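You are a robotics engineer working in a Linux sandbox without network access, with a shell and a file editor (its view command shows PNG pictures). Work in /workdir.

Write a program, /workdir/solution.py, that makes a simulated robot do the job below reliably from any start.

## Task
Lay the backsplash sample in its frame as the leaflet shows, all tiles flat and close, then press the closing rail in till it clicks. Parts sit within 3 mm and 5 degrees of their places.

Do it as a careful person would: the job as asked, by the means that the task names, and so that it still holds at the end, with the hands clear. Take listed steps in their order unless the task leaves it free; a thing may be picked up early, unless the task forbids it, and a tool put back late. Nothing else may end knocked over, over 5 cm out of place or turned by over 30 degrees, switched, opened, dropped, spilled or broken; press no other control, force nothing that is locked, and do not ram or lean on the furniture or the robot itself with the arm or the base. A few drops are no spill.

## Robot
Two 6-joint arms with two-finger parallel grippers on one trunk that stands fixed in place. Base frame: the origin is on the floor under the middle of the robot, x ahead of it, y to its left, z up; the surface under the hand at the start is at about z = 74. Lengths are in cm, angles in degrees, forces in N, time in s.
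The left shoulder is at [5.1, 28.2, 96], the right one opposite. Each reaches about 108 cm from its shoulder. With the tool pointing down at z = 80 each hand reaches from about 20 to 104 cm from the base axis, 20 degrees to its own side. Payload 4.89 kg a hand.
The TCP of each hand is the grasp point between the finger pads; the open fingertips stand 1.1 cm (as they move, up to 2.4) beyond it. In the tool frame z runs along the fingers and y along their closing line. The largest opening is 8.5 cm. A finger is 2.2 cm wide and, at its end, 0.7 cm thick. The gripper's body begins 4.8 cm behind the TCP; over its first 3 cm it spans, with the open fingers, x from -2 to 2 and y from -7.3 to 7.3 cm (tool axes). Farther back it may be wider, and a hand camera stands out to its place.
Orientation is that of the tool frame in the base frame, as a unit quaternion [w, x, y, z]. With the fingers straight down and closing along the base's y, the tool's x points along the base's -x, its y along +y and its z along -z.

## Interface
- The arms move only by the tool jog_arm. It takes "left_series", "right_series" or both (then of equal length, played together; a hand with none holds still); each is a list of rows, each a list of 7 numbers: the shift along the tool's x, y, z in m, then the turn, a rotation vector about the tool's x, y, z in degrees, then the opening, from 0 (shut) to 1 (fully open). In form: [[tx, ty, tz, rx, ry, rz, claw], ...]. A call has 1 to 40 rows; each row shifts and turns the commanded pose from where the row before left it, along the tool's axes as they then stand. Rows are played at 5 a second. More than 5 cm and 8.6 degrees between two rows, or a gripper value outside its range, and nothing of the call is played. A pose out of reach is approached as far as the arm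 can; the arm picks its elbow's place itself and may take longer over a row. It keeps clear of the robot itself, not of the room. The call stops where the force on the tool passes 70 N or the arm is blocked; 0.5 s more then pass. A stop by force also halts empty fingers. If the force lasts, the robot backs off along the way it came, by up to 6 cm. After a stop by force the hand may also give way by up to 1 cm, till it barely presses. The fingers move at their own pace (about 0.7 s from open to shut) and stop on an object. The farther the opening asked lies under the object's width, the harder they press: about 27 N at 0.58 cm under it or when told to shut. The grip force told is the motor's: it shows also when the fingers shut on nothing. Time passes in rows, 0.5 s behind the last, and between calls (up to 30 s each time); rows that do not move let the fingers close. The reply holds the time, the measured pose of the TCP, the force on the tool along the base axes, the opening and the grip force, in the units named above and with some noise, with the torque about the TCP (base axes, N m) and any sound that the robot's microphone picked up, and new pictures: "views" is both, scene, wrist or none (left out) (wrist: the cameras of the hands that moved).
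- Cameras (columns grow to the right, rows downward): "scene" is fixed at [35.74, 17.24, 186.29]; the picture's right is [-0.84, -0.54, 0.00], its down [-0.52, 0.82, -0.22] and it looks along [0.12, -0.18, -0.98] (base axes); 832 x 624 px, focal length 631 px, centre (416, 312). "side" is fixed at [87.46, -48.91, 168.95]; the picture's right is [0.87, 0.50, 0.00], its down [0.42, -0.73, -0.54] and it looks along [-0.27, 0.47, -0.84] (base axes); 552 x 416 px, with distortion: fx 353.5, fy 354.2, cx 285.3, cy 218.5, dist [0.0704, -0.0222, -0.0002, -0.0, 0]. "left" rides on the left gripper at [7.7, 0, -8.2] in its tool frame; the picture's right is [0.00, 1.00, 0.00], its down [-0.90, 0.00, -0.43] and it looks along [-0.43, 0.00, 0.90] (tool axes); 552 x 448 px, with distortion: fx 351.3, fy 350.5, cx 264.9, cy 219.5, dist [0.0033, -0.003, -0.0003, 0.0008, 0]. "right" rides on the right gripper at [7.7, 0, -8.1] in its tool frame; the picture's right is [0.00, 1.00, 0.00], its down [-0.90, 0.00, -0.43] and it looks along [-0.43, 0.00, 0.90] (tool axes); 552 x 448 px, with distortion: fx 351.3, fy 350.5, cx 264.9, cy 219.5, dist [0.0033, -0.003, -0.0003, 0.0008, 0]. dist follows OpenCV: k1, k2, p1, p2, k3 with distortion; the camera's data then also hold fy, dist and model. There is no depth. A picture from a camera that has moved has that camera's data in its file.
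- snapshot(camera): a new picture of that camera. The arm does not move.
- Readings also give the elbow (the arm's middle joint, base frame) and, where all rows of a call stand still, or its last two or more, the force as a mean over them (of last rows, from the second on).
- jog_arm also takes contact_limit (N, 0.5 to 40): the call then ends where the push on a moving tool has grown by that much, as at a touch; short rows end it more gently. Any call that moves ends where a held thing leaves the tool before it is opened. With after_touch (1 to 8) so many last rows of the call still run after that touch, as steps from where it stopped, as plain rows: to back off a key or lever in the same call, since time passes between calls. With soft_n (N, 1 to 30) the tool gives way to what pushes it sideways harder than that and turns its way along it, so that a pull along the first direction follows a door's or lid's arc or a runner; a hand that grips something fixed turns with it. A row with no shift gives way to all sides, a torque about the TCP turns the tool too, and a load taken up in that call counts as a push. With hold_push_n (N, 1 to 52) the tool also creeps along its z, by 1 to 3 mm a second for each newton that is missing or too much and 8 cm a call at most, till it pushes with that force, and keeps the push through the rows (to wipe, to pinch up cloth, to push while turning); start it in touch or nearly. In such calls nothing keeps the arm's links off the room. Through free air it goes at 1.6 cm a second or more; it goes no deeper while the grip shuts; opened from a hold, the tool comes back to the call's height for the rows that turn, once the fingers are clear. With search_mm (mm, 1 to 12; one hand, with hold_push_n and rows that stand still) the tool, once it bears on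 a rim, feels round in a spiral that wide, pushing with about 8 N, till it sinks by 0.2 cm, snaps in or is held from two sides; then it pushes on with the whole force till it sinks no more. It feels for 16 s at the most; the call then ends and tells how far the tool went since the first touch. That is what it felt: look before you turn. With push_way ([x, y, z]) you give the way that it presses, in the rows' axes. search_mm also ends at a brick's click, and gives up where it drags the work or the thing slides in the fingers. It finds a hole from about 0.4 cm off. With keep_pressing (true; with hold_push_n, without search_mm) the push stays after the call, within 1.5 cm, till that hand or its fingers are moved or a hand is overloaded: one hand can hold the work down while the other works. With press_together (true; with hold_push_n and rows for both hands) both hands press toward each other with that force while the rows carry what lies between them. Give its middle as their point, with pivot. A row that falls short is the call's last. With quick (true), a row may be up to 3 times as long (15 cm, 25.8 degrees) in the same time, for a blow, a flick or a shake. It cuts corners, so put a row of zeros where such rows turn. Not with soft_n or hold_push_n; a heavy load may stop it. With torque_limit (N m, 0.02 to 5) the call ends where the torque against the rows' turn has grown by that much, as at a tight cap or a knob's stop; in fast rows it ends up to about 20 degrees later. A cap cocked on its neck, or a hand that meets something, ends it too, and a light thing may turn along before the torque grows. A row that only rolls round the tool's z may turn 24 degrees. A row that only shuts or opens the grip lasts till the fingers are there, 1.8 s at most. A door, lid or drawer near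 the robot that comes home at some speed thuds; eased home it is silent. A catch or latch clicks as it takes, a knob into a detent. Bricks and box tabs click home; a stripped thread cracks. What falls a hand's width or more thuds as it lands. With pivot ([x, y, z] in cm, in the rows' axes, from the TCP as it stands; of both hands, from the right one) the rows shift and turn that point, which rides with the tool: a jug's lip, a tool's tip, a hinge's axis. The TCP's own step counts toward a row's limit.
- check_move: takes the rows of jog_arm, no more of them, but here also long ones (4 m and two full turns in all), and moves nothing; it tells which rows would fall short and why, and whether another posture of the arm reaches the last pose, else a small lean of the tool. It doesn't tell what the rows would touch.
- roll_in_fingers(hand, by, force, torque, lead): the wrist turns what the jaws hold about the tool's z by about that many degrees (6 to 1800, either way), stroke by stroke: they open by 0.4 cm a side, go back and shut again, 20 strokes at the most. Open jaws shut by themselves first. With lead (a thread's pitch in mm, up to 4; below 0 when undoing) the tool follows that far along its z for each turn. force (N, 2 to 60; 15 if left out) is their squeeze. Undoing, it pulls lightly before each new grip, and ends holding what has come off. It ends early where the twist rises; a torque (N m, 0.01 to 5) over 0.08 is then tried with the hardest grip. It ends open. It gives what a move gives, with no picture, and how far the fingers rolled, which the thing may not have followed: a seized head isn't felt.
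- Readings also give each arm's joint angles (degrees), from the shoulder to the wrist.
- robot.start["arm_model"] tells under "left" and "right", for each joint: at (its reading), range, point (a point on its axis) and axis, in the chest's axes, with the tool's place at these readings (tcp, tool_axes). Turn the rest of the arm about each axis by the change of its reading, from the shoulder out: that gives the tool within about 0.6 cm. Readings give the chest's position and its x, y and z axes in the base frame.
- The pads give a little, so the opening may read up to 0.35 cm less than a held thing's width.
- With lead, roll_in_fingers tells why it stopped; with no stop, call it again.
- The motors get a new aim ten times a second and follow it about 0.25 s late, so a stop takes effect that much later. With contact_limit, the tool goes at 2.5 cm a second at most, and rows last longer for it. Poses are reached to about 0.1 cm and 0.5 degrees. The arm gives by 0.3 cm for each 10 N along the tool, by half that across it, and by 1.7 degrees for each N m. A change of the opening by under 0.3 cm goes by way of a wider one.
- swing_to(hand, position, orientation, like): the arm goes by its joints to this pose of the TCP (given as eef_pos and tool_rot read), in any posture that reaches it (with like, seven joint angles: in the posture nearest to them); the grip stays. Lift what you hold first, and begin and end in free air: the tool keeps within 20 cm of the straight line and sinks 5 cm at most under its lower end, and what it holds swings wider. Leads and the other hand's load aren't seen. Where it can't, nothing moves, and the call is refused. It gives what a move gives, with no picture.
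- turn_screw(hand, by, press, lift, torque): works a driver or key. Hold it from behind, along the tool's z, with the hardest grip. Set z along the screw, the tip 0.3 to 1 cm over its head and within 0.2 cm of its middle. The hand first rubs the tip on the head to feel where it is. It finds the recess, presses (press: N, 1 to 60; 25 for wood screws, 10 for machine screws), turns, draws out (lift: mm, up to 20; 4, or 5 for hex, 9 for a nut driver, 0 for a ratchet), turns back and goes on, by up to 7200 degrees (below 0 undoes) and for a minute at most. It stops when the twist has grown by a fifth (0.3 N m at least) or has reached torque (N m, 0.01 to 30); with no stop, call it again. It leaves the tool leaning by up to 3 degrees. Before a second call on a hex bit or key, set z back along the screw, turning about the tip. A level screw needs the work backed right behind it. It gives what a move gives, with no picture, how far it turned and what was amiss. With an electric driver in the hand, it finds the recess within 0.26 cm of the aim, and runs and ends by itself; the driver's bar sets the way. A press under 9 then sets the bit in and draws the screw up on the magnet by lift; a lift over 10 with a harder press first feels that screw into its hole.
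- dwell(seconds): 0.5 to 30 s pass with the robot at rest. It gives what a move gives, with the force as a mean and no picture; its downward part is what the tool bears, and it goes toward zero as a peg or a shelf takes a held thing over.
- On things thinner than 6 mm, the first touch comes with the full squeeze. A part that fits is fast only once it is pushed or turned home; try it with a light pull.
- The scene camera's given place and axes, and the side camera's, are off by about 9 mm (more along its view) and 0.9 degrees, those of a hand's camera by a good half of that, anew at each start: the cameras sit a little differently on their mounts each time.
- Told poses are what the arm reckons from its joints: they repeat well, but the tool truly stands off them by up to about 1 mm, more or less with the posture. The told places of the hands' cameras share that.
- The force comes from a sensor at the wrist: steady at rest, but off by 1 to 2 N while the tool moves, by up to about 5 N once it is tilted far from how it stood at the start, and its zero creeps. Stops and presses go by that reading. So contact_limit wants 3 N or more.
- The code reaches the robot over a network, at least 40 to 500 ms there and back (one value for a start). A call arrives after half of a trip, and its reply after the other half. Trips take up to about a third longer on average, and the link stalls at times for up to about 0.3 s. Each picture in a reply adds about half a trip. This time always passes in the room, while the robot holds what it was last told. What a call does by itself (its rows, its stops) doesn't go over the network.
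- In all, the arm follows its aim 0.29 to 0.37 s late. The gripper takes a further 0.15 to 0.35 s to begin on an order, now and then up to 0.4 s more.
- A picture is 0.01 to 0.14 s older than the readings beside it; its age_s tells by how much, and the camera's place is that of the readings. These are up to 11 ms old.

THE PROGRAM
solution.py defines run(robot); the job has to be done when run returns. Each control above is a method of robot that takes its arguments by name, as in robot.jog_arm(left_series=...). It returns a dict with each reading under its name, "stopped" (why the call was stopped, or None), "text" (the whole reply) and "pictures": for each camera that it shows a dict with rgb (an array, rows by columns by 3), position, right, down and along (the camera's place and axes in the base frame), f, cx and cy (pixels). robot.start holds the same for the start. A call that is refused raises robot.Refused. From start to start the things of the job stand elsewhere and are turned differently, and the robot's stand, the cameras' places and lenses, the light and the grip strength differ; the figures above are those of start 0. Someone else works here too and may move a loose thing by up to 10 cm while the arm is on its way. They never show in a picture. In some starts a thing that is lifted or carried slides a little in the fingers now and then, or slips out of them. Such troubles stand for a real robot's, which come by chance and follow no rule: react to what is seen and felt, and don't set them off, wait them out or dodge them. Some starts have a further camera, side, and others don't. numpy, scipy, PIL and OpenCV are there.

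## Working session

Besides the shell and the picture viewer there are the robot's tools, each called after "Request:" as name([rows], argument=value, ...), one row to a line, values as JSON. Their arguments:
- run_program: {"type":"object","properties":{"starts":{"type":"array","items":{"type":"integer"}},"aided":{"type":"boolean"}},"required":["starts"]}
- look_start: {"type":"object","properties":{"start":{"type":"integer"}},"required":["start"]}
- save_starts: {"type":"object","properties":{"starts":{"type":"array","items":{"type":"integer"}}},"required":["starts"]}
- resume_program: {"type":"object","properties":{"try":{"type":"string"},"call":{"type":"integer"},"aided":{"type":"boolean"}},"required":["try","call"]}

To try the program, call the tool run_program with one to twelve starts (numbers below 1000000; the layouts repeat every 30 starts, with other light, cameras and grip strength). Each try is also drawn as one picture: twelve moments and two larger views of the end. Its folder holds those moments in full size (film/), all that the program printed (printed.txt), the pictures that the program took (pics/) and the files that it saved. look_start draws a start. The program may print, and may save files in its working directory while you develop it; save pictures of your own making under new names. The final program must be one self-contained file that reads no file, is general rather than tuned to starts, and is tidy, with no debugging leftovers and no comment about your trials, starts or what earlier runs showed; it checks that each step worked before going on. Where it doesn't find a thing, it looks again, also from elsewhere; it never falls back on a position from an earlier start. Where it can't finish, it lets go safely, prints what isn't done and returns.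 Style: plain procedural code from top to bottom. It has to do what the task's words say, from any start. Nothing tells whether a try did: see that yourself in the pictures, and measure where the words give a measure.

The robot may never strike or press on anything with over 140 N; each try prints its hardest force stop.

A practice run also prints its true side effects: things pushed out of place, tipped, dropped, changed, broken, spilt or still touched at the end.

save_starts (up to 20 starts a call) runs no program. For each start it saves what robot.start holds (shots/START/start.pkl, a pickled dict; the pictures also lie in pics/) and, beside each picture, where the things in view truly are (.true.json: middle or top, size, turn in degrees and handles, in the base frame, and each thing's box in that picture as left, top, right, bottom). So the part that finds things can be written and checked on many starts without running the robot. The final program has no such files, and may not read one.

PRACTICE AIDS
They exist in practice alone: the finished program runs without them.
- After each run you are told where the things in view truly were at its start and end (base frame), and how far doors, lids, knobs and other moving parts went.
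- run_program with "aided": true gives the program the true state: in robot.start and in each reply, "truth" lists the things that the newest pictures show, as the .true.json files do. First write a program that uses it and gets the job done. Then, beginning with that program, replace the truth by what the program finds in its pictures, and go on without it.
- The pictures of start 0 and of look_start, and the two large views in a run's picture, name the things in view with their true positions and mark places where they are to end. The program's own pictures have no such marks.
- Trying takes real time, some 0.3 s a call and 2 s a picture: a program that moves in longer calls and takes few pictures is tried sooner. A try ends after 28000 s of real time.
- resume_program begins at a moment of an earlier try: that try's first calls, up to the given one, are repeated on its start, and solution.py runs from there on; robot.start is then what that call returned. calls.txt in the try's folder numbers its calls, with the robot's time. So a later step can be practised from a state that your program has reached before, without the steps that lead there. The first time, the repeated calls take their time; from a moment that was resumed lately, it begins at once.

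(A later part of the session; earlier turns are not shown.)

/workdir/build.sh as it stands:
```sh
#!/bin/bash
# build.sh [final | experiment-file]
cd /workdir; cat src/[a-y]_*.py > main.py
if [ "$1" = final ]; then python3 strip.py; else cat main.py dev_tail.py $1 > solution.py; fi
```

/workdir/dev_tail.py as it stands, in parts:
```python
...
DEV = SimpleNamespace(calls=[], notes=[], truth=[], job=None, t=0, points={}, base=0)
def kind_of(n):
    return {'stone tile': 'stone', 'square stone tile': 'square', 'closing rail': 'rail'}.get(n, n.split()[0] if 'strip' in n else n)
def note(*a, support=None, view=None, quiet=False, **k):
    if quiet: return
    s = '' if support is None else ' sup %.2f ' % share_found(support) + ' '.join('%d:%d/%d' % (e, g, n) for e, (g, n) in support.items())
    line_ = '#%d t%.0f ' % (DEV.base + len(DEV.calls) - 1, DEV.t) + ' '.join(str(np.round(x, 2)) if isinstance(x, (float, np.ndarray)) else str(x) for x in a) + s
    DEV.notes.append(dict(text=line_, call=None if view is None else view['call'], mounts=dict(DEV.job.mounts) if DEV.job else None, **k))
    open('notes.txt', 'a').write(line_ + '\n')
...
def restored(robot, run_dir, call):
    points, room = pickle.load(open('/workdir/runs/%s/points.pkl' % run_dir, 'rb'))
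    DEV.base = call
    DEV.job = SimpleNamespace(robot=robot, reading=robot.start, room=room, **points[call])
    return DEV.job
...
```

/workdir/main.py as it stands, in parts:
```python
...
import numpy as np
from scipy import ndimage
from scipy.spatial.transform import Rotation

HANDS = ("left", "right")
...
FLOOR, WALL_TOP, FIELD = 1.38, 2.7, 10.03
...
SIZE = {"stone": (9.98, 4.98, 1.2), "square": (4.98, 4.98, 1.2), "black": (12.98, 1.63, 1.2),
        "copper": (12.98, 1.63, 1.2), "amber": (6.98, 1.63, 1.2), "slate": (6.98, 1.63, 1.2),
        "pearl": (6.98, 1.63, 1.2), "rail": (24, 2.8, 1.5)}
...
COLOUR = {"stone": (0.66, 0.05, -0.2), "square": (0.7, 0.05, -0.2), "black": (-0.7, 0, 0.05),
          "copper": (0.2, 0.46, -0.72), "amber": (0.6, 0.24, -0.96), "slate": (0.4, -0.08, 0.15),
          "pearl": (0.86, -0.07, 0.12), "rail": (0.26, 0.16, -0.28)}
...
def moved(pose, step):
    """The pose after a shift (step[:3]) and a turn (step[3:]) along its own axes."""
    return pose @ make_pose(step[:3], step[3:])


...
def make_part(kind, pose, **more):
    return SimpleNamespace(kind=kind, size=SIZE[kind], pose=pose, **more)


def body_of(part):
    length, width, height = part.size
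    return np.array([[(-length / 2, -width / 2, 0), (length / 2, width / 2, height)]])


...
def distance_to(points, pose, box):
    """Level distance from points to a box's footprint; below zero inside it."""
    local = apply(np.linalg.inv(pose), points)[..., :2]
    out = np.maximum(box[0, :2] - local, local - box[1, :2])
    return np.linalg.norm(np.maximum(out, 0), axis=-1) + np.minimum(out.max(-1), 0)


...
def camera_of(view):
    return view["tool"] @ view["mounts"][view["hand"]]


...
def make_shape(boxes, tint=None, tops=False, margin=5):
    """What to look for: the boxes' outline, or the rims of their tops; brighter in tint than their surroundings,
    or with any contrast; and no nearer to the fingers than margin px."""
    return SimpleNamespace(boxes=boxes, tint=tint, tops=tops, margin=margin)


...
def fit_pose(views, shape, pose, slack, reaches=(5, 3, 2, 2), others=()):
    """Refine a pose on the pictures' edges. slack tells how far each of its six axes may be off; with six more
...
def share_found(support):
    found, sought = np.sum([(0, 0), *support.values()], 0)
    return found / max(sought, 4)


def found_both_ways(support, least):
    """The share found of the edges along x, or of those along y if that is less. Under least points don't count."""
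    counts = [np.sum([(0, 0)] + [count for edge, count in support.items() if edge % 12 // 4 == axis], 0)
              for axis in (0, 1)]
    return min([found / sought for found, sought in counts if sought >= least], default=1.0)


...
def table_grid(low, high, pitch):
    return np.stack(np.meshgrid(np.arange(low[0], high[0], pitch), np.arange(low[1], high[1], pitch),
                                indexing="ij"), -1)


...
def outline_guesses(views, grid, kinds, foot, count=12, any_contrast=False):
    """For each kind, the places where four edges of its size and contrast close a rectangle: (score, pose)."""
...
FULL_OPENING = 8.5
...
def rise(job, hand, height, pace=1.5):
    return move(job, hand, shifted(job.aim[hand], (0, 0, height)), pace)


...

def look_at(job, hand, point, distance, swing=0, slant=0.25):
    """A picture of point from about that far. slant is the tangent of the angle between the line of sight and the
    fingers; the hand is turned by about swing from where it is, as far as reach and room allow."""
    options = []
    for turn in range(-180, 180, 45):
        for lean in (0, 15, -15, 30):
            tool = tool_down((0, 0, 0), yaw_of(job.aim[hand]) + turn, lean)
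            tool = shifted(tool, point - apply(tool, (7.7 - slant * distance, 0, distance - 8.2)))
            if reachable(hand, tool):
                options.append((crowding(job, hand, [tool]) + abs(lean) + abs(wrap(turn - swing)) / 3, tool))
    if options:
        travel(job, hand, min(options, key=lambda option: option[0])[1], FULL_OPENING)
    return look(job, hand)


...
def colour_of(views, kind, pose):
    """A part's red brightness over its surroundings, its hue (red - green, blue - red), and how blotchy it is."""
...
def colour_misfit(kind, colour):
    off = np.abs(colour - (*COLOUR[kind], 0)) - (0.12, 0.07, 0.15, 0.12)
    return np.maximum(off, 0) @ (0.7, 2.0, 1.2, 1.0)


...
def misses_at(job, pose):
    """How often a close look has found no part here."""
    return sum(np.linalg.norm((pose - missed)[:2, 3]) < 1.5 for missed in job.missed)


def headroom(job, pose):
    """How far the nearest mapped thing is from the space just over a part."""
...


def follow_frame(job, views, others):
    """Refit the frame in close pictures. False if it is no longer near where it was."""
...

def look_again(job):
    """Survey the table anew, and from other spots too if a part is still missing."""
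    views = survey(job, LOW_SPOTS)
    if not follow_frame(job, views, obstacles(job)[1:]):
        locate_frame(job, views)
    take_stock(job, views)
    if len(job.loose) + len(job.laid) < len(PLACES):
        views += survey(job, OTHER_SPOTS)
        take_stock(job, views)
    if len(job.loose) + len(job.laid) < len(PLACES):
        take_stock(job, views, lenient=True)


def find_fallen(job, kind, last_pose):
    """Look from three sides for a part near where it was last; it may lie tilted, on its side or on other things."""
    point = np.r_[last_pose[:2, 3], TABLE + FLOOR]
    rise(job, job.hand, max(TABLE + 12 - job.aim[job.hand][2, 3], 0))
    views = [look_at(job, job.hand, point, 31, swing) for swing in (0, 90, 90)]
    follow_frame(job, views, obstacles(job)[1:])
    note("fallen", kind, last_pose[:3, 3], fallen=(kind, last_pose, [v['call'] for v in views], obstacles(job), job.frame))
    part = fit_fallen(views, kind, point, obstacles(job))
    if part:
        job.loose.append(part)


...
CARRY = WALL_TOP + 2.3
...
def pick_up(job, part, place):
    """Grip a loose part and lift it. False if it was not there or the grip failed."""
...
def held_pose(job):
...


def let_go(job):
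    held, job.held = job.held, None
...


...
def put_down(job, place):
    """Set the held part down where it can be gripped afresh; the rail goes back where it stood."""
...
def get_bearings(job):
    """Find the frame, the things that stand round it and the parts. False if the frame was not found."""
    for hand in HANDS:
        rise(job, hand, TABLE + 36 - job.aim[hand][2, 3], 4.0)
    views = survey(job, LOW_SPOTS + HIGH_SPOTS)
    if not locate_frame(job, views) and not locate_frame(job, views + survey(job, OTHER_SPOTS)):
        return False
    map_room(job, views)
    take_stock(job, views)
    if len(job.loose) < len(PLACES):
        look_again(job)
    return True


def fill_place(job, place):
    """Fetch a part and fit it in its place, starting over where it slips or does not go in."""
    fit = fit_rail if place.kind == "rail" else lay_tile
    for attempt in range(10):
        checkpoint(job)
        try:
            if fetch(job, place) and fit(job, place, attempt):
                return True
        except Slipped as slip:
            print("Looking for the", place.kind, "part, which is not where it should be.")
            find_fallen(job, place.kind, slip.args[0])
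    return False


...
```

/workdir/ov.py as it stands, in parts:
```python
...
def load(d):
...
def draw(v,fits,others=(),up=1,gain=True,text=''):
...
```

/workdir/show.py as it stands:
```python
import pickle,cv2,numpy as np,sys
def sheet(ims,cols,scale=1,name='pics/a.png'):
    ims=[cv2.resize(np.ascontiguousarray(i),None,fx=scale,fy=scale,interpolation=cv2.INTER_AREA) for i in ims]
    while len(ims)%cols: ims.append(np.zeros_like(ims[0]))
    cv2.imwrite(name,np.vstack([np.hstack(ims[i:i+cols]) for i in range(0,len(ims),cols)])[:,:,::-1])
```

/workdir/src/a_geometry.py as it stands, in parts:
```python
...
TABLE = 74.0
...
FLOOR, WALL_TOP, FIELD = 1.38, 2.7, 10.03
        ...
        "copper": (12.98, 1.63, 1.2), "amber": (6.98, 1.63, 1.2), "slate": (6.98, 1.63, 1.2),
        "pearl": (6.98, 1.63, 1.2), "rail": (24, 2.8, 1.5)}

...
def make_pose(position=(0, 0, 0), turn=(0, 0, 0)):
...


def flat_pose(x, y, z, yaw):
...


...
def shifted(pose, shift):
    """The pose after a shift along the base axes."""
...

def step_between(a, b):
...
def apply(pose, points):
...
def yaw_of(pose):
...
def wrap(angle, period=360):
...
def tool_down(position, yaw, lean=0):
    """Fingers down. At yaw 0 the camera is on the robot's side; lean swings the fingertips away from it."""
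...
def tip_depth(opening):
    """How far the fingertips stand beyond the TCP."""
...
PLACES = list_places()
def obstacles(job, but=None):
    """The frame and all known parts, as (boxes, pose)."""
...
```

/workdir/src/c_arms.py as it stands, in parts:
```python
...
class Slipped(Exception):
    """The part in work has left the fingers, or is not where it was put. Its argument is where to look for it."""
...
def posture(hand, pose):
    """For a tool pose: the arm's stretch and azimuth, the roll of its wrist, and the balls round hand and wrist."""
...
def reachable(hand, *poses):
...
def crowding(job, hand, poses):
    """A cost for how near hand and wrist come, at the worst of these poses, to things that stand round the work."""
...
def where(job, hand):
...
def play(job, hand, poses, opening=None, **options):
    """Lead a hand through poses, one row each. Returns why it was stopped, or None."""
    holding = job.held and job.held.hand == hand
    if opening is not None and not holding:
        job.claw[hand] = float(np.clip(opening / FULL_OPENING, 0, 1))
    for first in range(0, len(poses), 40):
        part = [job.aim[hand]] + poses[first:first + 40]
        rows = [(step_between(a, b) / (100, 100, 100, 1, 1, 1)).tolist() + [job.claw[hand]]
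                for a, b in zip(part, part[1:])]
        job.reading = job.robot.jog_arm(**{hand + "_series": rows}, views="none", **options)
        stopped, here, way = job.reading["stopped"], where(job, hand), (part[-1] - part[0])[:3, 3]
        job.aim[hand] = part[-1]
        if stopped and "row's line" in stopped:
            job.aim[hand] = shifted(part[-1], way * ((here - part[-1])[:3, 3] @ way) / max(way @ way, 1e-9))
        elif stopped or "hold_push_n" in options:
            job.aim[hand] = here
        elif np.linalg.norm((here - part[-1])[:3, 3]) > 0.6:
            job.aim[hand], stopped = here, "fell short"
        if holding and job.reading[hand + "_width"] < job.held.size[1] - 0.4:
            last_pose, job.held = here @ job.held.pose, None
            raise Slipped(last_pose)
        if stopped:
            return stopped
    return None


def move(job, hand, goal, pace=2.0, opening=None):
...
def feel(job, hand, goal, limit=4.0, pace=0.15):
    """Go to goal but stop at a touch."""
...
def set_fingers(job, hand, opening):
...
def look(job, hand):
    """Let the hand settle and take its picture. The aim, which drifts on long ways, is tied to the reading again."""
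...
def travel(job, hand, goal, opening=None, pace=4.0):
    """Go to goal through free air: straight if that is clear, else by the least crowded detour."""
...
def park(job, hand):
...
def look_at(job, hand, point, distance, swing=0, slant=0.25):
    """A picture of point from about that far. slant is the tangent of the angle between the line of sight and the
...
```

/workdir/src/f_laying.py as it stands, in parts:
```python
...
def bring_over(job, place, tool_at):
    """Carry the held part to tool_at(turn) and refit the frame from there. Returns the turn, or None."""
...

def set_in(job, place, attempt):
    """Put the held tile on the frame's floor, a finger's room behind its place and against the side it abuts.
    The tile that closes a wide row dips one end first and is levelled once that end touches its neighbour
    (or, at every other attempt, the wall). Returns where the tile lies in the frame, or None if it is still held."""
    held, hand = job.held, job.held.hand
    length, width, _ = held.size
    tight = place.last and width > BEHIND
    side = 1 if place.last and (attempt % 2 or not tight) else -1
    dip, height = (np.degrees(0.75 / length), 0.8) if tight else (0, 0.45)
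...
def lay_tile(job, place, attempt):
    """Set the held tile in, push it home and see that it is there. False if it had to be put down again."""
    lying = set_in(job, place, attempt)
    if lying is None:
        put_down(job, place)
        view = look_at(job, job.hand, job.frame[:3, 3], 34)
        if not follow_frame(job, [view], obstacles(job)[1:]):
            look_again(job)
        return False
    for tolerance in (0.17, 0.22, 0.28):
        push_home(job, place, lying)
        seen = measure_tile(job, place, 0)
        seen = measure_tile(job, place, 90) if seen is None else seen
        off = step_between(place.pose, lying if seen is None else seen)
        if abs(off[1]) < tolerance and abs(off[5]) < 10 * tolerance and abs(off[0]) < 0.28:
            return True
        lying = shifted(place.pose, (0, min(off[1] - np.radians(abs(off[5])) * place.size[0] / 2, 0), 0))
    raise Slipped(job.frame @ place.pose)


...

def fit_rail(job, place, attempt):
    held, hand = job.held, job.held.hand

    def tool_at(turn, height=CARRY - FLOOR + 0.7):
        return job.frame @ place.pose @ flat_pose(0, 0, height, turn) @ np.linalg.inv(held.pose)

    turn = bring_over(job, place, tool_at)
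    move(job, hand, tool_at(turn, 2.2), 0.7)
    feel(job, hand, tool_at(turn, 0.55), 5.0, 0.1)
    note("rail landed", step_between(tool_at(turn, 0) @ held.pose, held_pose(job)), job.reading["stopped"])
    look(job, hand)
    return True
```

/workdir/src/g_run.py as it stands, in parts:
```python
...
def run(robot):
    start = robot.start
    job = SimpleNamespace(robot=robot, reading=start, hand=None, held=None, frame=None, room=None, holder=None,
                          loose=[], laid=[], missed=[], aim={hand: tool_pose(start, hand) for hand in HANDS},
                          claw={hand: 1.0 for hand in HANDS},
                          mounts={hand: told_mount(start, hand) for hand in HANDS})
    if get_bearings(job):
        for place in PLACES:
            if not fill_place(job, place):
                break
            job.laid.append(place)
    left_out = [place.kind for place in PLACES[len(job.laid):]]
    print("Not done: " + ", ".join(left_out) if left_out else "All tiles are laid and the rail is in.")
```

```bash
cd /workdir
python3 - <<'E'
def sub(f,a,b):
    s=open(f).read(); assert s.count(a)==1,(f,a); open(f,'w').write(s.replace(a,b))
A,C,F='src/a_geometry.py','src/c_arms.py','src/f_laying.py'
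sub(A,'"rail": (24, 2.8, 1.5)','"rail": (24, 2.8, 1.6)')
sub(C,'''        job.aim[hand] = part[-1]
        if stopped and "row''','''        job.sounds += [text for text in job.reading["text"].splitlines() if text.startswith("heard")]
        job.aim[hand] = part[-1]
        if stopped and "row''')
sub('src/g_run.py','missed=[], ','missed=[], sounds=[],\n                          ')
s=open(F).read()
s=s[:s.index('def fit_rail')]+'''def press_rail(job, place):
    """Press on the rail with shut fingers, in its middle and then over its pegs, till it has clicked."""
    hand = job.hand

    def tool_at(u, height, yaw):
        return job.frame @ place.pose @ tool_down((u, 0, place.size[2] + height + tip_depth(0)), yaw)

    for u, force in ((0, 15), (-8, 30), (8, 30)):
        ways = {yaw: [tool_at(u, 0, yaw), tool_at(u, 3, yaw)] for yaw in (0, 90, 180, 270)}
        yaw = min(ways, key=lambda yaw: crowding(job, hand, ways[yaw]) + 999 * (not reachable(hand, *ways[yaw]))
                  + abs(wrap(yaw_of(ways[yaw][0]) - yaw_of(job.aim[hand]))) / 10)
        move(job, hand, tool_at(u, 3, yaw), 3.0)
        set_fingers(job, hand, 0)
        feel(job, hand, tool_at(u, -0.3, yaw), 5.0, 0.2)
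        height = -step_between(tool_at(u, 0, yaw), where(job, hand))[2]
        if -0.2 < height < 0.7:
            play(job, hand, [job.aim[hand]] * 6, hold_push_n=force)
            height = -step_between(tool_at(u, 0, yaw), where(job, hand))[2]
        move(job, hand, tool_at(u, 3, yaw))
        note("pressed", u, height, job.sounds)
        if abs(height) > 0.3:
            raise Slipped(job.frame @ place.pose)
        if any("snap" in sound or "click" in sound for sound in job.sounds):
            return True
    return False


def fit_rail(job, place, attempt):
    """Feel the held rail's pegs into their holes and press it home. False if it had to be put down again."""
    held, hand = job.held, job.held.hand

    def tool_at(turn, height=CARRY - FLOOR + 0.7):
        return job.frame @ place.pose @ flat_pose(0, -0.05, height, turn) @ np.linalg.inv(held.pose)

    def in_holes():
        note("rail at", step_between(job.frame @ place.pose, held_pose(job)), job.reading["stopped"])
        return held_pose(job)[2, 3] < TABLE + FLOOR + 0.72

    turn = bring_over(job, place, tool_at)
    if turn is not None:
        job.sounds.clear()
        move(job, hand, tool_at(turn, 2.4), 0.7)
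        feel(job, hand, tool_at(turn, 0.5), 5.0, 0.1)
        for _ in range(3):
            if not in_holes():
                play(job, hand, [job.aim[hand]] * 2, hold_push_n=12, search_mm=4)
        if in_holes():
            let_go(job)
            return press_rail(job, place)
    start_over(job, place)
    return False


'''
s=s.replace('''        put_down(job, place)
        view = look_at(job, job.hand, job.frame[:3, 3], 34)
        if not follow_frame(job, [view], obstacles(job)[1:]):
            look_again(job)
        return False
''','''        start_over(job, place)
        return False
''').replace('''def set_in(job''','''def start_over(job, place):
    """Put down a part that would not go in, and see that the frame is still where it was."""
    put_down(job, place)
    if not follow_frame(job, [look_at(job, job.hand, job.frame[:3, 3], 34)], obstacles(job)[1:]):
        look_again(job)


def set_in(job''')
open(F,'w').write(s)
E
sed -i 's/room=room, \*\*points\[call\])/room=room, **dict(dict(sounds=[]), **points[call]))\n    for p in DEV.job.loose: p.size = SIZE[p.kind]/' dev_tail.py
cat > x2.py <<'E'

def drop(job, kind, u, v, yaw, speed=(0, 0)):
    part = [p for p in job.loose if p.kind == kind][0]
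    place = [p for p in PLACES if p.kind == kind][-1]
    if not pick_up(job, part, place): return print('no pick', kind)
    hand, held = job.hand, job.held
    if kind == 'pearl':
        travel(job, hand, flat_pose(52, -8, 104, 0) @ make_pose(turn=(50, 0, 0)) @ tool_down((0, 0, 0), 0))
        travel(job, 'left', flat_pose(52, 12, 102, 0) @ make_pose(turn=(-70, 0, 0)) @ tool_down((0, 0, 0), 0))
        note('under', view=look(job, 'left')); park(job, 'left')
    tools = [job.frame @ flat_pose(u, v, CARRY, yaw + t) @ np.linalg.inv(held.pose) for t in (0, 180)]
    tool = min(tools, key=lambda t: abs(posture(hand, t).roll))
    way = job.frame[:3, :2] @ speed
    travel(job, hand, shifted(tool, -3 * way), pace=3)
    job.held = None
    rows = [(step_between(tool, shifted(tool, way)) / (100, 100, 100, 1, 1, 1)).tolist() + [job.claw[hand] if k < 2 else (held.size[1] + 1.5) / 8.5] for k in range(6)]
    job.reading = job.robot.jog_arm(**{hand + '_series': rows}, views='none'); job.aim[hand] = where(job, hand)
    job.claw[hand] = 1.0
    find_fallen(job, kind, shifted(tool, way) @ held.pose)
    T = [t for c in DEV.calls[-7:] for t in c.get('truth', []) if kind_of(t['name']) == kind]
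    t = min(T, key=lambda t: np.linalg.norm((tool[:3, 3] - t['centre'])[:2]))
    print(kind, apply(np.linalg.inv(job.frame), t['centre']), wrap(t['yaw'] - yaw_of(job.frame)), t['tilt'])
def experiment(robot):
    job = restored(robot, '015_start27', 187)
    drop(job, 'copper', 9, -6, 20)
    drop(job, 'pearl', -3, -8, 10, (0, 2))
    drop(job, 'square', 3, 1.2, 20)
    drop(job, 'stone', -3, 6, 25, (-1, 0))
    drop(job, 'stone', -13, -5, 10)
    drop(job, 'square', 19, 3, 40, (2, 0))
    drop(job, 'rail', 17, -20, 20, (0, 2))
E
./build.sh x2.py
```

```text
(no output)
```

Request:
resume_program(try="015_start27", call=187, aided=true)

```text
start 27: the program ran to its end; ended at 722 s after 113 calls; force stops 0; side effects: none; picture: runs/017_start27/film.png
truly, at the start (base frame, cm): sample frame middle [59.5, -3.0, 75.3], turned -91.0 degrees; stone tile middle [37.3, 5.4, 74.6], turned -59.0 degrees; stone tile middle [43.6, 33.9, 74.6], turned 51.0 degrees; black strip middle [48.4, -29.2, 74.6], turned -69.0 degrees; amber strip middle [53.3, -40.9, 74.6], turned -5.0 degrees; slate strip middle [42.1, -41.3, 74.6], turned 30.0 degrees; black strip middle [66.0, -28.2, 74.6], turned -85.0 degrees; copper strip middle [58.3, -30.4, 74.6], turned -82.0 degrees; pearl strip middle [65.7, -43.7, 74.6], turned 124.0 degrees; square stone tile middle [34.5, 15.3, 74.6], turned 84.0 degrees; stone tile middle [52.8, 18.6, 74.6], turned 53.0 degrees; square stone tile middle [38.5, -30.8, 74.6], turned 109.0 degrees; stone tile middle [60.3, 39.3, 74.6], turned 89.0 degrees; stone tile middle [74.1, 30.9, 74.6], turned -174.0 degrees; closing rail middle [72.6, -32.8, 75.9], turned -90.0 degrees; drilled stile middle [53.6, -52.5, 85.4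], turned -90.0 degrees
truly, at the end (base frame, cm): sample frame middle [59.5, -3.0, 75.3], turned -91.0 degrees; stone tile middle [67.0, -8.0, 76.0], turned 89.0 degrees; stone tile middle [54.5, 11.1, 76.5], turned -86.0 degrees; black strip middle [62.0, -6.6, 76.0], turned 89.0 degrees; amber strip middle [63.6, -9.6, 76.0], turned 88.0 degrees; slate strip middle [62.3, 3.5, 76.0], turned -92.0 degrees; black strip middle [63.9, 0.5, 76.0], turned -91.0 degrees; copper strip middle [54.1, -11.2, 77.0], turned 115.0 degrees; pearl strip middle [50.4, 0.3, 76.0], turned 99.0 degrees; square stone tile middle [62.1, -21.4, 74.6], turned 42.0 degrees; stone tile middle [67.2, 1.9, 76.0], turned -91.0 degrees; square stone tile middle [60.1, -6.2, 76.9], turned -163.0 degrees; stone tile middle [60.3, 39.3, 74.6], turned 89.0 degrees; stone tile middle [65.5, -0.1, 77.2], turned 113.0 degrees; closing rail middle [39.5, -19.5, 75.2], turned -71.0 degrees; drilled stile middle [53.6, -52.5, 85.4], turned -90.0 degrees
copper [ 8.46 -5.24  3.  ] -153.66478039764053 10
pearl [-2.93 -9.19  2.  ] -169.53266077698248 0
square [3.34 0.67 2.9 ] -71.58171095365564 18
stone [-3.01  5.86  3.2 ] -155.62677554769482 1
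stone [-13.91  -5.4    2.5 ] 5.360812384609488 23
square [18.39  3.02  0.6 ] 133.406893293282 0
rail [ 17.11 -19.54   1.2 ] 20.353419516210067 0
```

```bash
cd /workdir
cat > t24.py <<'E'
from ov import *
calls,notes,T,view=load('017_start27')
ims=[draw(view(n['call'],n['mounts']),[],text='under') for n in notes if 'under' in n['text']]
for n in notes:
    if 'fallen' in n: ims.append(draw(view(n['fallen'][2][0],n['mounts']),[],text=n['fallen'][0]))
sheet(ims,4,.85)
E
python3 t24.py; grep "SAID\|travel" runs/017_start27/notes.txt | cut -c1-120
```

```text
(no output)
```

View /workdir/pics/a.png

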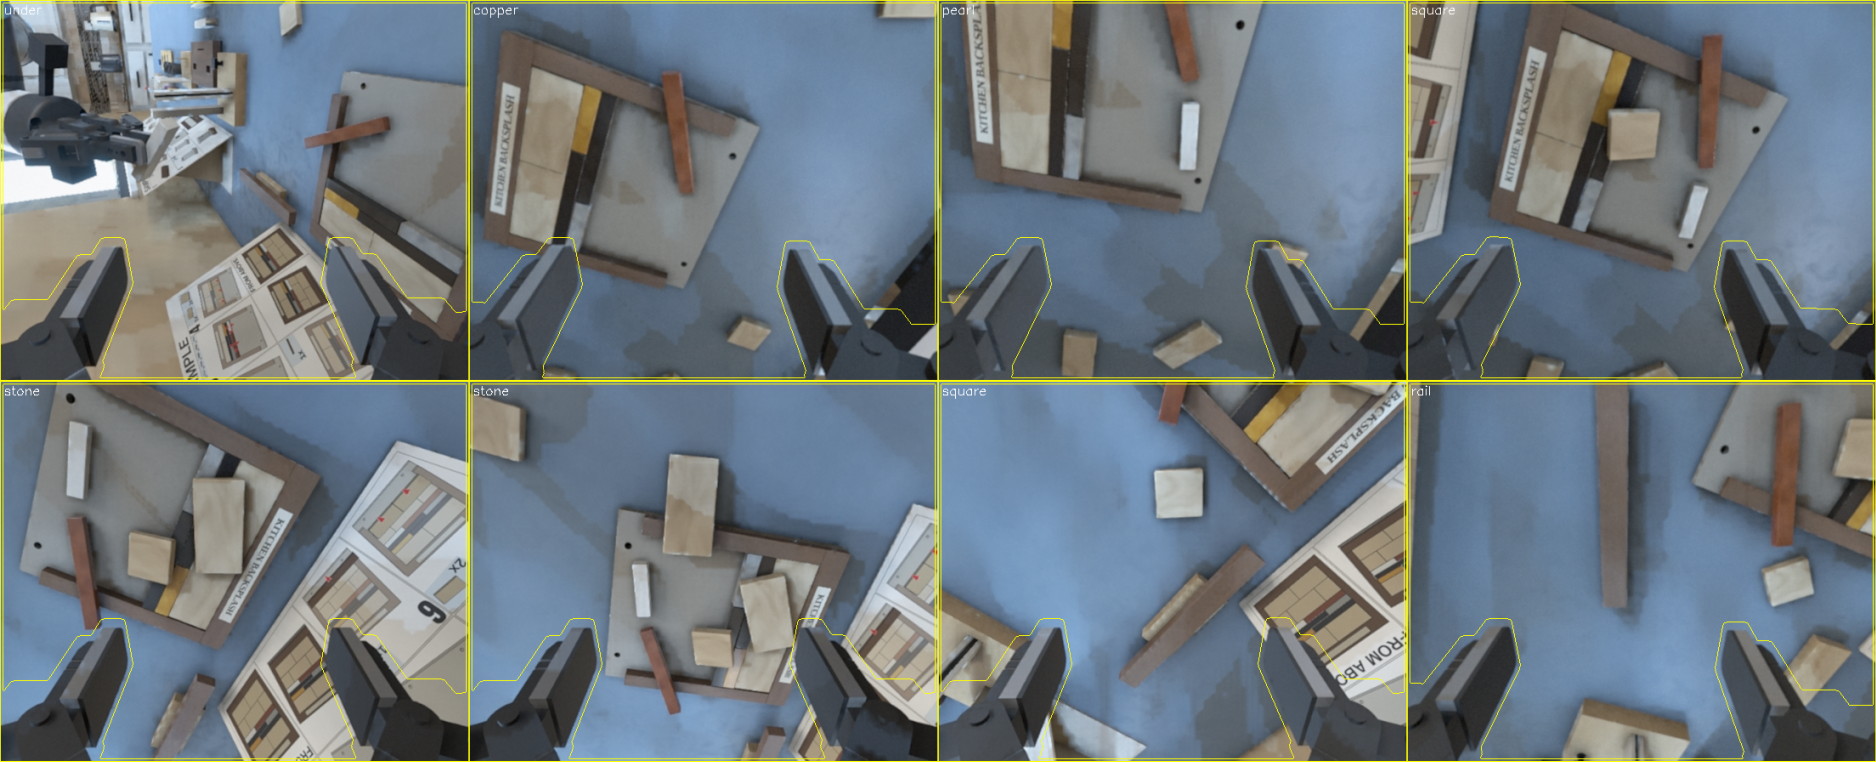

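```bash
cd /workdir && cat > t25.py <<'E'
from ov import *
calls,notes,T,view=load('017_start27')
n=[n for n in notes if 'under' in n['text']][0]; v=view(n['call'],n['mounts'])
a=cv2.resize(v['rgb'][120:250,110:260],None,fx=5,fy=5,interpolation=cv2.INTER_CUBIC)
cv2.imwrite('pics/a.png',a[:,:,::-1])
print([ (t['name'],t['centre'],t['yaw'],t['tilt']) for t in calls[n['call']]['truth'] if 'pearl' in t['name']])
E
python3 t25.py
```

```text
[('pearl strip', [52.2, -6.1, 102.3], -29.0, 59)]
```

View /workdir/pics/a.png

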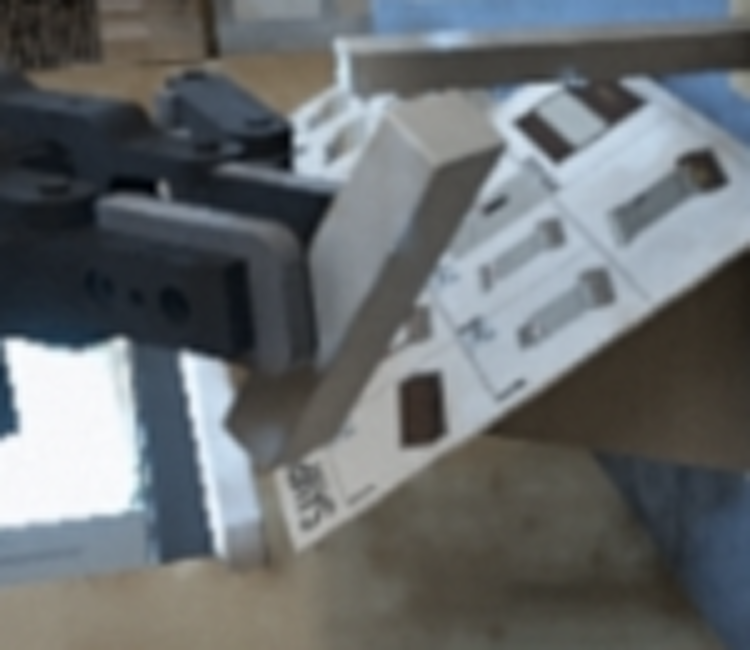

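```bash
cd /workdir && python3 - <<'E'
D='src/d_finding.py'
s=open(D).read()
s=s[:s.index('def find_fallen')]+'''def sinks_in(part, things):
    """Whether a part in this pose would reach into the table or into one of these things."""
    low, high = body_of(part)[0] + np.array([[0.4], [-0.4]])
    core = apply(part.pose, np.stack(np.meshgrid(*np.linspace(low, high, 7).T), -1).reshape(-1, 3))
    return core[:, 2].min() < TABLE or any(((local > box[0]) & (local < box[1])).all(1).any() for boxes, pose in things
                                           for local in [apply(np.linalg.inv(pose), core)] for box in boxes)


def fit_fallen(views, kind, point, things):
    """The part of this kind near a point that best matches the pictures; it may lie tilted, on its side or on other
    things. None if there is none."""
    length, width, height = SIZE[kind]
    grid = table_grid(point[:2] - 12 - length / 2, point[:2] + 12 + length / 2, 0.25)
    guesses = []
    for foot in (0, 0.7, FLOOR, 2.0, WALL_TOP):
        guesses += outline_guesses(views, grid, [kind], TABLE + foot, 6, any_contrast=True)[kind]
    guesses = [pose for _, pose in sorted(guesses, key=lambda guess: -guess[0])
               if not sinks_in(make_part(kind, shifted(pose, (0, 0, 0.5))), things)]
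    sizes = [SIZE[kind]] + [(length, height, width)] * (width < 2 * height)
    parts = []
    for guess in guesses[:12]:
        for size in sizes:
            part = make_part(kind, guess, flat=False)
            part.size, roll = size, 8 if len(sizes) == 1 else 2
            shape = make_shape(body_of(part))
            pose, _ = fit_pose(views, shape, guess, (0.5, 0.5, 0.5, roll, 8, 4), (9, 7, 5), things)
            part.pose, support = fit_pose(views, shape, pose, (0.3, 0.3, 0.3, roll, 4, 2), (4, 3, 2), things)
            colour = np.r_[COLOUR[kind][0], colour_of(views, kind, part.pose)[1:]]
            part.score = (share_found(support) + found_both_ways(support, 3)) / 2 - colour_misfit(kind, colour) / 2
            if not sinks_in(part, things):
                parts.append(part)
    best = max(parts, key=lambda part: part.score, default=None)
    note("fit fallen", *["%s%s%.2f" % (p.pose[:3, 3].round(1), p.size[1], p.score) for p in sorted(parts, key=lambda p: -p.score)[:3]], parts=parts)
    return best if best and best.score > 0.6 else None


def find_fallen(job, kind, last_pose):
    """Look from three sides for a part near where it was last, and count it among the loose ones again."""
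    point = np.r_[last_pose[:2, 3], TABLE + FLOOR]
    rise(job, job.hand, max(TABLE + 12 - job.aim[job.hand][2, 3], 0))
    views = [look_at(job, job.hand, point, 31, swing) for swing in (0, 90, 90)]
    follow_frame(job, views, obstacles(job)[1:])
    note("fallen", kind, last_pose[:3, 3], fallen=(kind, last_pose, [v['call'] for v in views], obstacles(job), job.frame))
    part = fit_fallen(views, kind, point, obstacles(job))
    if part:
        job.loose.append(part)


'''
open(D,'w').write(s)
E
./build.sh; cat > t26.py <<'E'
from ov import *
from t2 import kind_of
import main,time
N={}
main.note=lambda *a,**k:N.update(k)
ims=[]
for d in sys.argv[1:]:
  calls,notes,T,view=load(d); extra=[]
  for n in notes:
    if 'fallen' not in n: continue
    kind,last,idx,things,F=n['fallen']; V=[view(i,n['mounts']) for i in idx]; t0=time.time()
    t=min([t for i in idx for t in calls[i]['truth'] if kind_of(t['name'])==kind and t['centre'][2]!=76.0 or kind_of(t['name'])==kind=='pearl'],key=lambda t:np.linalg.norm((last[:3,3]-t['centre'])[:2]))
    p=fit_fallen(V,kind,last[:3,3],things+extra)
    err=lambda p:t['centre']-apply(p.pose,(0,0,p.size[2]/2-.45*(kind=='rail')))
    P=sorted(N['parts'],key=lambda p:-p.score)
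    print(kind,'%.0fs'%(time.time()-t0),'true tilt',t['tilt'],'|',*['%.2f e%s t%.0f w%.1f;'%(q.score,err(q),np.degrees(np.arccos(q.pose[2,2])),q.size[1]) for q in P[:3]],'far:',['%.2f'%q.score for q in P if np.linalg.norm(err(q))>1.5][:2])
    if p: extra.append((body_of(p),p.pose)); ims.append(draw(V[1],[(body_of(p),p.pose)],text=kind))
sheet(ims,4,.85)
E
python3 t26.py 017_start27
```

```text
copper 4s true tilt 10 | 0.71 e[ 0.03 -0.47 -0.64] t10 w1.2; 0.71 e[ 0.03 -0.47 -0.65] t10 w1.2; -0.70 e[-7.66  4.79  1.13] t5 w1.2; far: ['-0.70']
pearl 3s true tilt 0 | 0.95 e[-0.12 -0.16 -1.43] t11 w1.2; 0.90 e[-0.11 -0.07 -1.31] t11 w1.2; 0.90 e[ 0.01 -0.05 -0.06] t2 w1.6; far: ['0.57']
square 2s true tilt 18 | 1.00 e[-0.03 -0.05 -0.05] t20 w5.0; 1.00 e[-0.03 -0.05 -0.05] t20 w5.0; 0.47 e[-0.01  5.59 -0.2 ] t4 w5.0; far: ['0.47', '0.36']
stone 3s true tilt 1 | 0.98 e[-0.04 -0.05 -0.06] t1 w5.0; 0.98 e[-0.04 -0.05 -0.06] t1 w5.0; 0.50 e[-14.37   1.64   0.4 ] t24 w5.0; far: ['0.50', '0.38']
stone 2s true tilt 23 | 1.00 e[ 0.02 -0.02 -0.18] t24 w5.0; 1.00 e[ 0.01 -0.02 -0.15] t24 w5.0; 0.23 e[ 2.1   4.5  -0.67] t7 w5.0; far: ['0.23']
square 2s true tilt 0 | 0.84 e[ 0.03  0.   -0.08] t2 w5.0; 0.84 e[ 0.03  0.   -0.09] t1 w5.0; 0.83 e[ 0.02  0.01 -0.13] t4 w5.0; far: ['0.50', '0.30']
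rail 4s true tilt 0 | 0.99 e[-0.03 -0.11 -0.04] t2 w2.8; 0.98 e[-0.03 -0.11 -0.04] t2 w2.8; 0.98 e[-0.03 -0.11 -0.04] t2 w2.8; far: ['0.47', '0.45']
```

```bash
cd /workdir && cat > t27.py <<'E'
from ov import *
calls,notes,T,view=load('017_start27')
for n in notes:
    if 'fallen' in n:
        kind,last,idx,things,F=n['fallen']; V=[view(i,n['mounts']) for i in idx]
        print(kind,[((camera_of(v)[:3,3]-last[:3,3]).round(),round(yaw_of(v['tool']))) for v in V])
E
python3 t27.py
```

```text
copper [(array([ 2., -8., 28.]), 108), (array([ 7., -4., 28.]), 154), (array([ 4.,  7., 28.]), -116)]
pearl [(array([ 1., -8., 28.]), 99), (array([ 8.,  1., 28.]), -171), (array([-1.,  8., 28.]), -81)]
square [(array([ 2., -8., 28.]), 109), (array([ 7., -4., 28.]), 154), (array([ 4.,  7., 28.]), -116)]
stone [(array([-3.,  8., 28.]), -66), (array([-7., -4., 28.]), 24), (array([ 3., -7., 28.]), 113)]
stone [(array([-1.,  8., 28.]), -81), (array([-8., -1., 28.]), 9), (array([ 1., -8., 28.]), 99)]
square [(array([-5.,  6., 28.]), -51), (array([-6., -5., 28.]), 39), (array([ 5., -6., 28.]), 129)]
rail [(array([-2.,  8., 28.]), -71), (array([-8., -2., 28.]), 18), (array([ 2., -8., 28.]), 109)]
```

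```bash
cd /workdir && python3 - <<'E'
def sub(f,a,b):
    s=open(f).read(); assert s.count(a)==1,(f,a); open(f,'w').write(s.replace(a,b))
A,C,D,P,F,G=['src/'+n+'.py' for n in('a_geometry','c_arms','d_finding','e_picking','f_laying','g_run')]
sub(A,'from scipy import ndimage\n','from scipy import ndimage\nfrom scipy.optimize import linprog\n')
s=open(D).read()
s=s[:s.index('def sinks_in')]+'''def all_known(job):
    return len(job.loose) + len(job.laid) >= len(PLACES)


def settle(part, things):
    """The pose in which a tile at this spot comes to rest on the table and on the things under it."""
    level = flat_pose(*part.pose[:2, 3], 0, yaw_of(part.pose))
    x, y = (np.linspace(0.25 - size / 2, size / 2 - 0.25, int(3 * size)) for size in part.size[:2])
    spots = np.array([(a, b, 1) for a in x for b in y])
    ground = np.max([np.where(distance_to(apply(level, spots), pose, box) < 0, pose[2, 3] + box[1, 2], TABLE)
                     for boxes, pose in things for box in boxes], 0)
    slope_x, slope_y, height = linprog((0, 0, 1), -spots, -ground, bounds=(None, None)).x
    return level @ make_pose((0, 0, height), np.degrees(np.arctan((slope_y, -slope_x, 0))))


def fit_fallen(views, kind, point, things):
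    """Parts of this kind that may lie near a point, tilted, on their side or on other things, each with a score."""
    length, width, height = SIZE[kind]
    grid = table_grid(point[:2] - 12 - length / 2, point[:2] + 12 + length / 2, 0.25)
    guesses = []
    for foot in (0, 0.7, FLOOR, 2.0, WALL_TOP):
        guesses += outline_guesses(views, grid, [kind], TABLE + foot, 8, any_contrast=True)[kind]
    guesses = [pose for _, pose in sorted(guesses, key=lambda guess: -guess[0])
               if settle(make_part(kind, pose), things)[2, 3] < pose[2, 3] + 0.8]
    if kind == "rail":
        ways, slack = [(SIZE[kind], roll) for roll in (0, 30, -30)], (0.5, 0.5, 0.5, 3, 8, 4)
    else:
        ways, slack = [(SIZE[kind], 0)] + [((length, height, width), 0)] * (width < 2), (0.5, 0.5, 0, 0, 0, 4)
    parts = []
    for guess in guesses[:12]:
        for size, roll in ways:
            part = SimpleNamespace(kind=kind, size=size, pose=moved(guess, (0, 0, 0, roll, 0, 0)))
            for reaches in ((8, 6), (4, 3), (3, 2)):
                part.pose = part.pose if kind == "rail" else settle(part, things)
                part.pose, support = fit_pose(views, make_shape(body_of(part)), part.pose, slack, reaches, things)
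            colour = np.r_[COLOUR[kind][0], colour_of(views, kind, part.pose)[1:]]
            part.score = (share_found(support) + found_both_ways(support, 3) - colour_misfit(kind, colour)) / 2
            part.flat = kind != "rail" and part.pose[2, 2] > 0.9999
            parts.append(part)
    note("fit fallen", *["%s%s %.2f" % (p.pose[:3, 3].round(1), p.size[1], p.score) for p in sorted(parts, key=lambda p: -p.score)[:3]], parts=parts)
    return parts


def find_fallen(job, kind, last_pose):
    """Look from three sides for a part near where it was last. False if it is not there."""
    point = np.r_[last_pose[:2, 3], TABLE + FLOOR]
    rise(job, job.hand, max(TABLE + 12 - job.aim[job.hand][2, 3], 0))
    views = [look_at(job, job.hand, point, 31, yaw, 0.3) for yaw in (-120, 0, 120)]
    follow_frame(job, views, obstacles(job)[1:])
    note("fallen", kind, last_pose[:3, 3], fallen=(kind, last_pose, [v['call'] for v in views], obstacles(job), job.frame))
    parts = [part for part in fit_fallen(views, kind, point, obstacles(job))
             if part.score > 0.6 and misses_at(job, part.pose) < 2 and headroom(job, part.pose) > -1]
    job.loose += sorted(parts, key=lambda part: part.score)[-1:]
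    return bool(parts)


def recover(job, kind, last_pose):
    """Find a part again: near where it was last, else anywhere on the table, else in the frame."""
    if not find_fallen(job, kind, last_pose):
        look_again(job)
        if not all_known(job):
            find_fallen(job, kind, job.frame)


'''
s=s.replace('if len(job.loose) + len(job.laid) < len(PLACES):','if not all_known(job):')
k=s.index('def all_known'); e=s.index('def settle'); blk=s[k:e]; s=s[:k]+s[e:]; s=s.replace('def look_again',blk+'def look_again')
open(D,'w').write(s)
s=open(C).read()
s=s[:s.index('def look_at')]+'''def look_at(job, hand, point, distance, yaw=None, slant=0.25):
    """A picture of point from about that far, with the hand at about that yaw as far as reach and room allow.
    slant is the tangent of the angle between the line of sight and the fingers."""
    yaw = yaw_of(job.aim[hand]) if yaw is None else yaw
    options = []
    for turn in range(-180, 180, 30):
        for lean in (0, 15, -15, 30):
            tool = tool_down((0, 0, 0), yaw + turn, lean)
            tool = shifted(tool, point - apply(tool, (7.7 - slant * distance, 0, distance - 8.2)))
            if reachable(hand, tool):
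                options.append((crowding(job, hand, [tool]) + abs(lean) + abs(turn) / 3, tool))
    if options:
        travel(job, hand, min(options, key=lambda option: option[0])[1], FULL_OPENING)
    return look(job, hand)


'''
open(C,'w').write(s)
sub(G,'find_fallen(job, place.kind','recover(job, place.kind')
sub(G,'if len(job.loose) < len(PLACES):','if not all_known(job):')
E
./build.sh; sed -i 's/    p=fit_fallen(V,kind,last\[:3,3\],things+extra)/    p=max(fit_fallen(V,kind,last[:3,3],things+extra),key=lambda p:p.score)/' t26.py; python3 t26.py 017_start27
```

```text
copper 5s true tilt 10 | 0.78 e[ 0.15 -0.4   0.03] t10 w1.6; 0.78 e[ 0.15 -0.4   0.03] t10 w1.6; 0.64 e[ 0.05 -0.46 -0.16] t9 w1.2; far: ['0.17', '0.09']
pearl 3s true tilt 0 | 0.90 e[ 0.03 -0.06  0.02] t0 w1.6; 0.90 e[ 0.03 -0.06  0.02] t0 w1.6; 0.90 e[ 0.03 -0.06  0.02] t0 w1.6; far: ['0.60', '0.46']
square 2s true tilt 18 | 1.00 e[-0.02 -0.06  0.04] t19 w5.0; 1.00 e[-0.02 -0.06  0.04] t19 w5.0; 0.43 e[-7.12 -9.98 -0.28] tnan w5.0; far: ['0.43', '0.43']
stone 2s true tilt 1 | 0.98 e[-0.06 -0.04  0.02] t0 w5.0; 0.98 e[-0.06 -0.04  0.02] t0 w5.0; 0.28 e[7.8  6.79 0.51] t8 w5.0; far: ['0.28', '0.28']
stone 2s true tilt 23 | 0.97 e[-0.    0.01 -0.04] t23 w5.0; 0.97 e[-0.    0.01 -0.04] t23 w5.0; 0.97 e[-0.    0.01 -0.04] t23 w5.0; far: ['0.34', '0.24']
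square 2s true tilt 0 | 0.42 e[ 2.2  -8.9  -2.68] t2 w5.0; 0.42 e[-0.04  0.3  -1.71] t32 w5.0; 0.39 e[-0.05  0.31 -1.71] t32 w5.0; far: ['0.42', '0.42']
rail 5s true tilt 0 | 0.97 e[-0.03 -0.11 -0.04] t2 w2.8; 0.97 e[-0.03 -0.11 -0.04] t2 w2.8; 0.97 e[-0.03 -0.11 -0.04] t2 w2.8; far: ['0.09', '0.08']/workdir/t26.py:16: RuntimeWarning: invalid value encountered in arccos
  print(kind,'%.0fs'%(time.time()-t0),'true tilt',t['tilt'],'|',*['%.2f e%s t%.0f w%.1f;'%(q.score,err(q),np.degrees(np.arccos(q.pose[2,2])),q.size[1]) for q in P[:3]],'far:',['%.2f'%q.score for q in P if np.linalg.norm(err(q))>1.5][:2])
```

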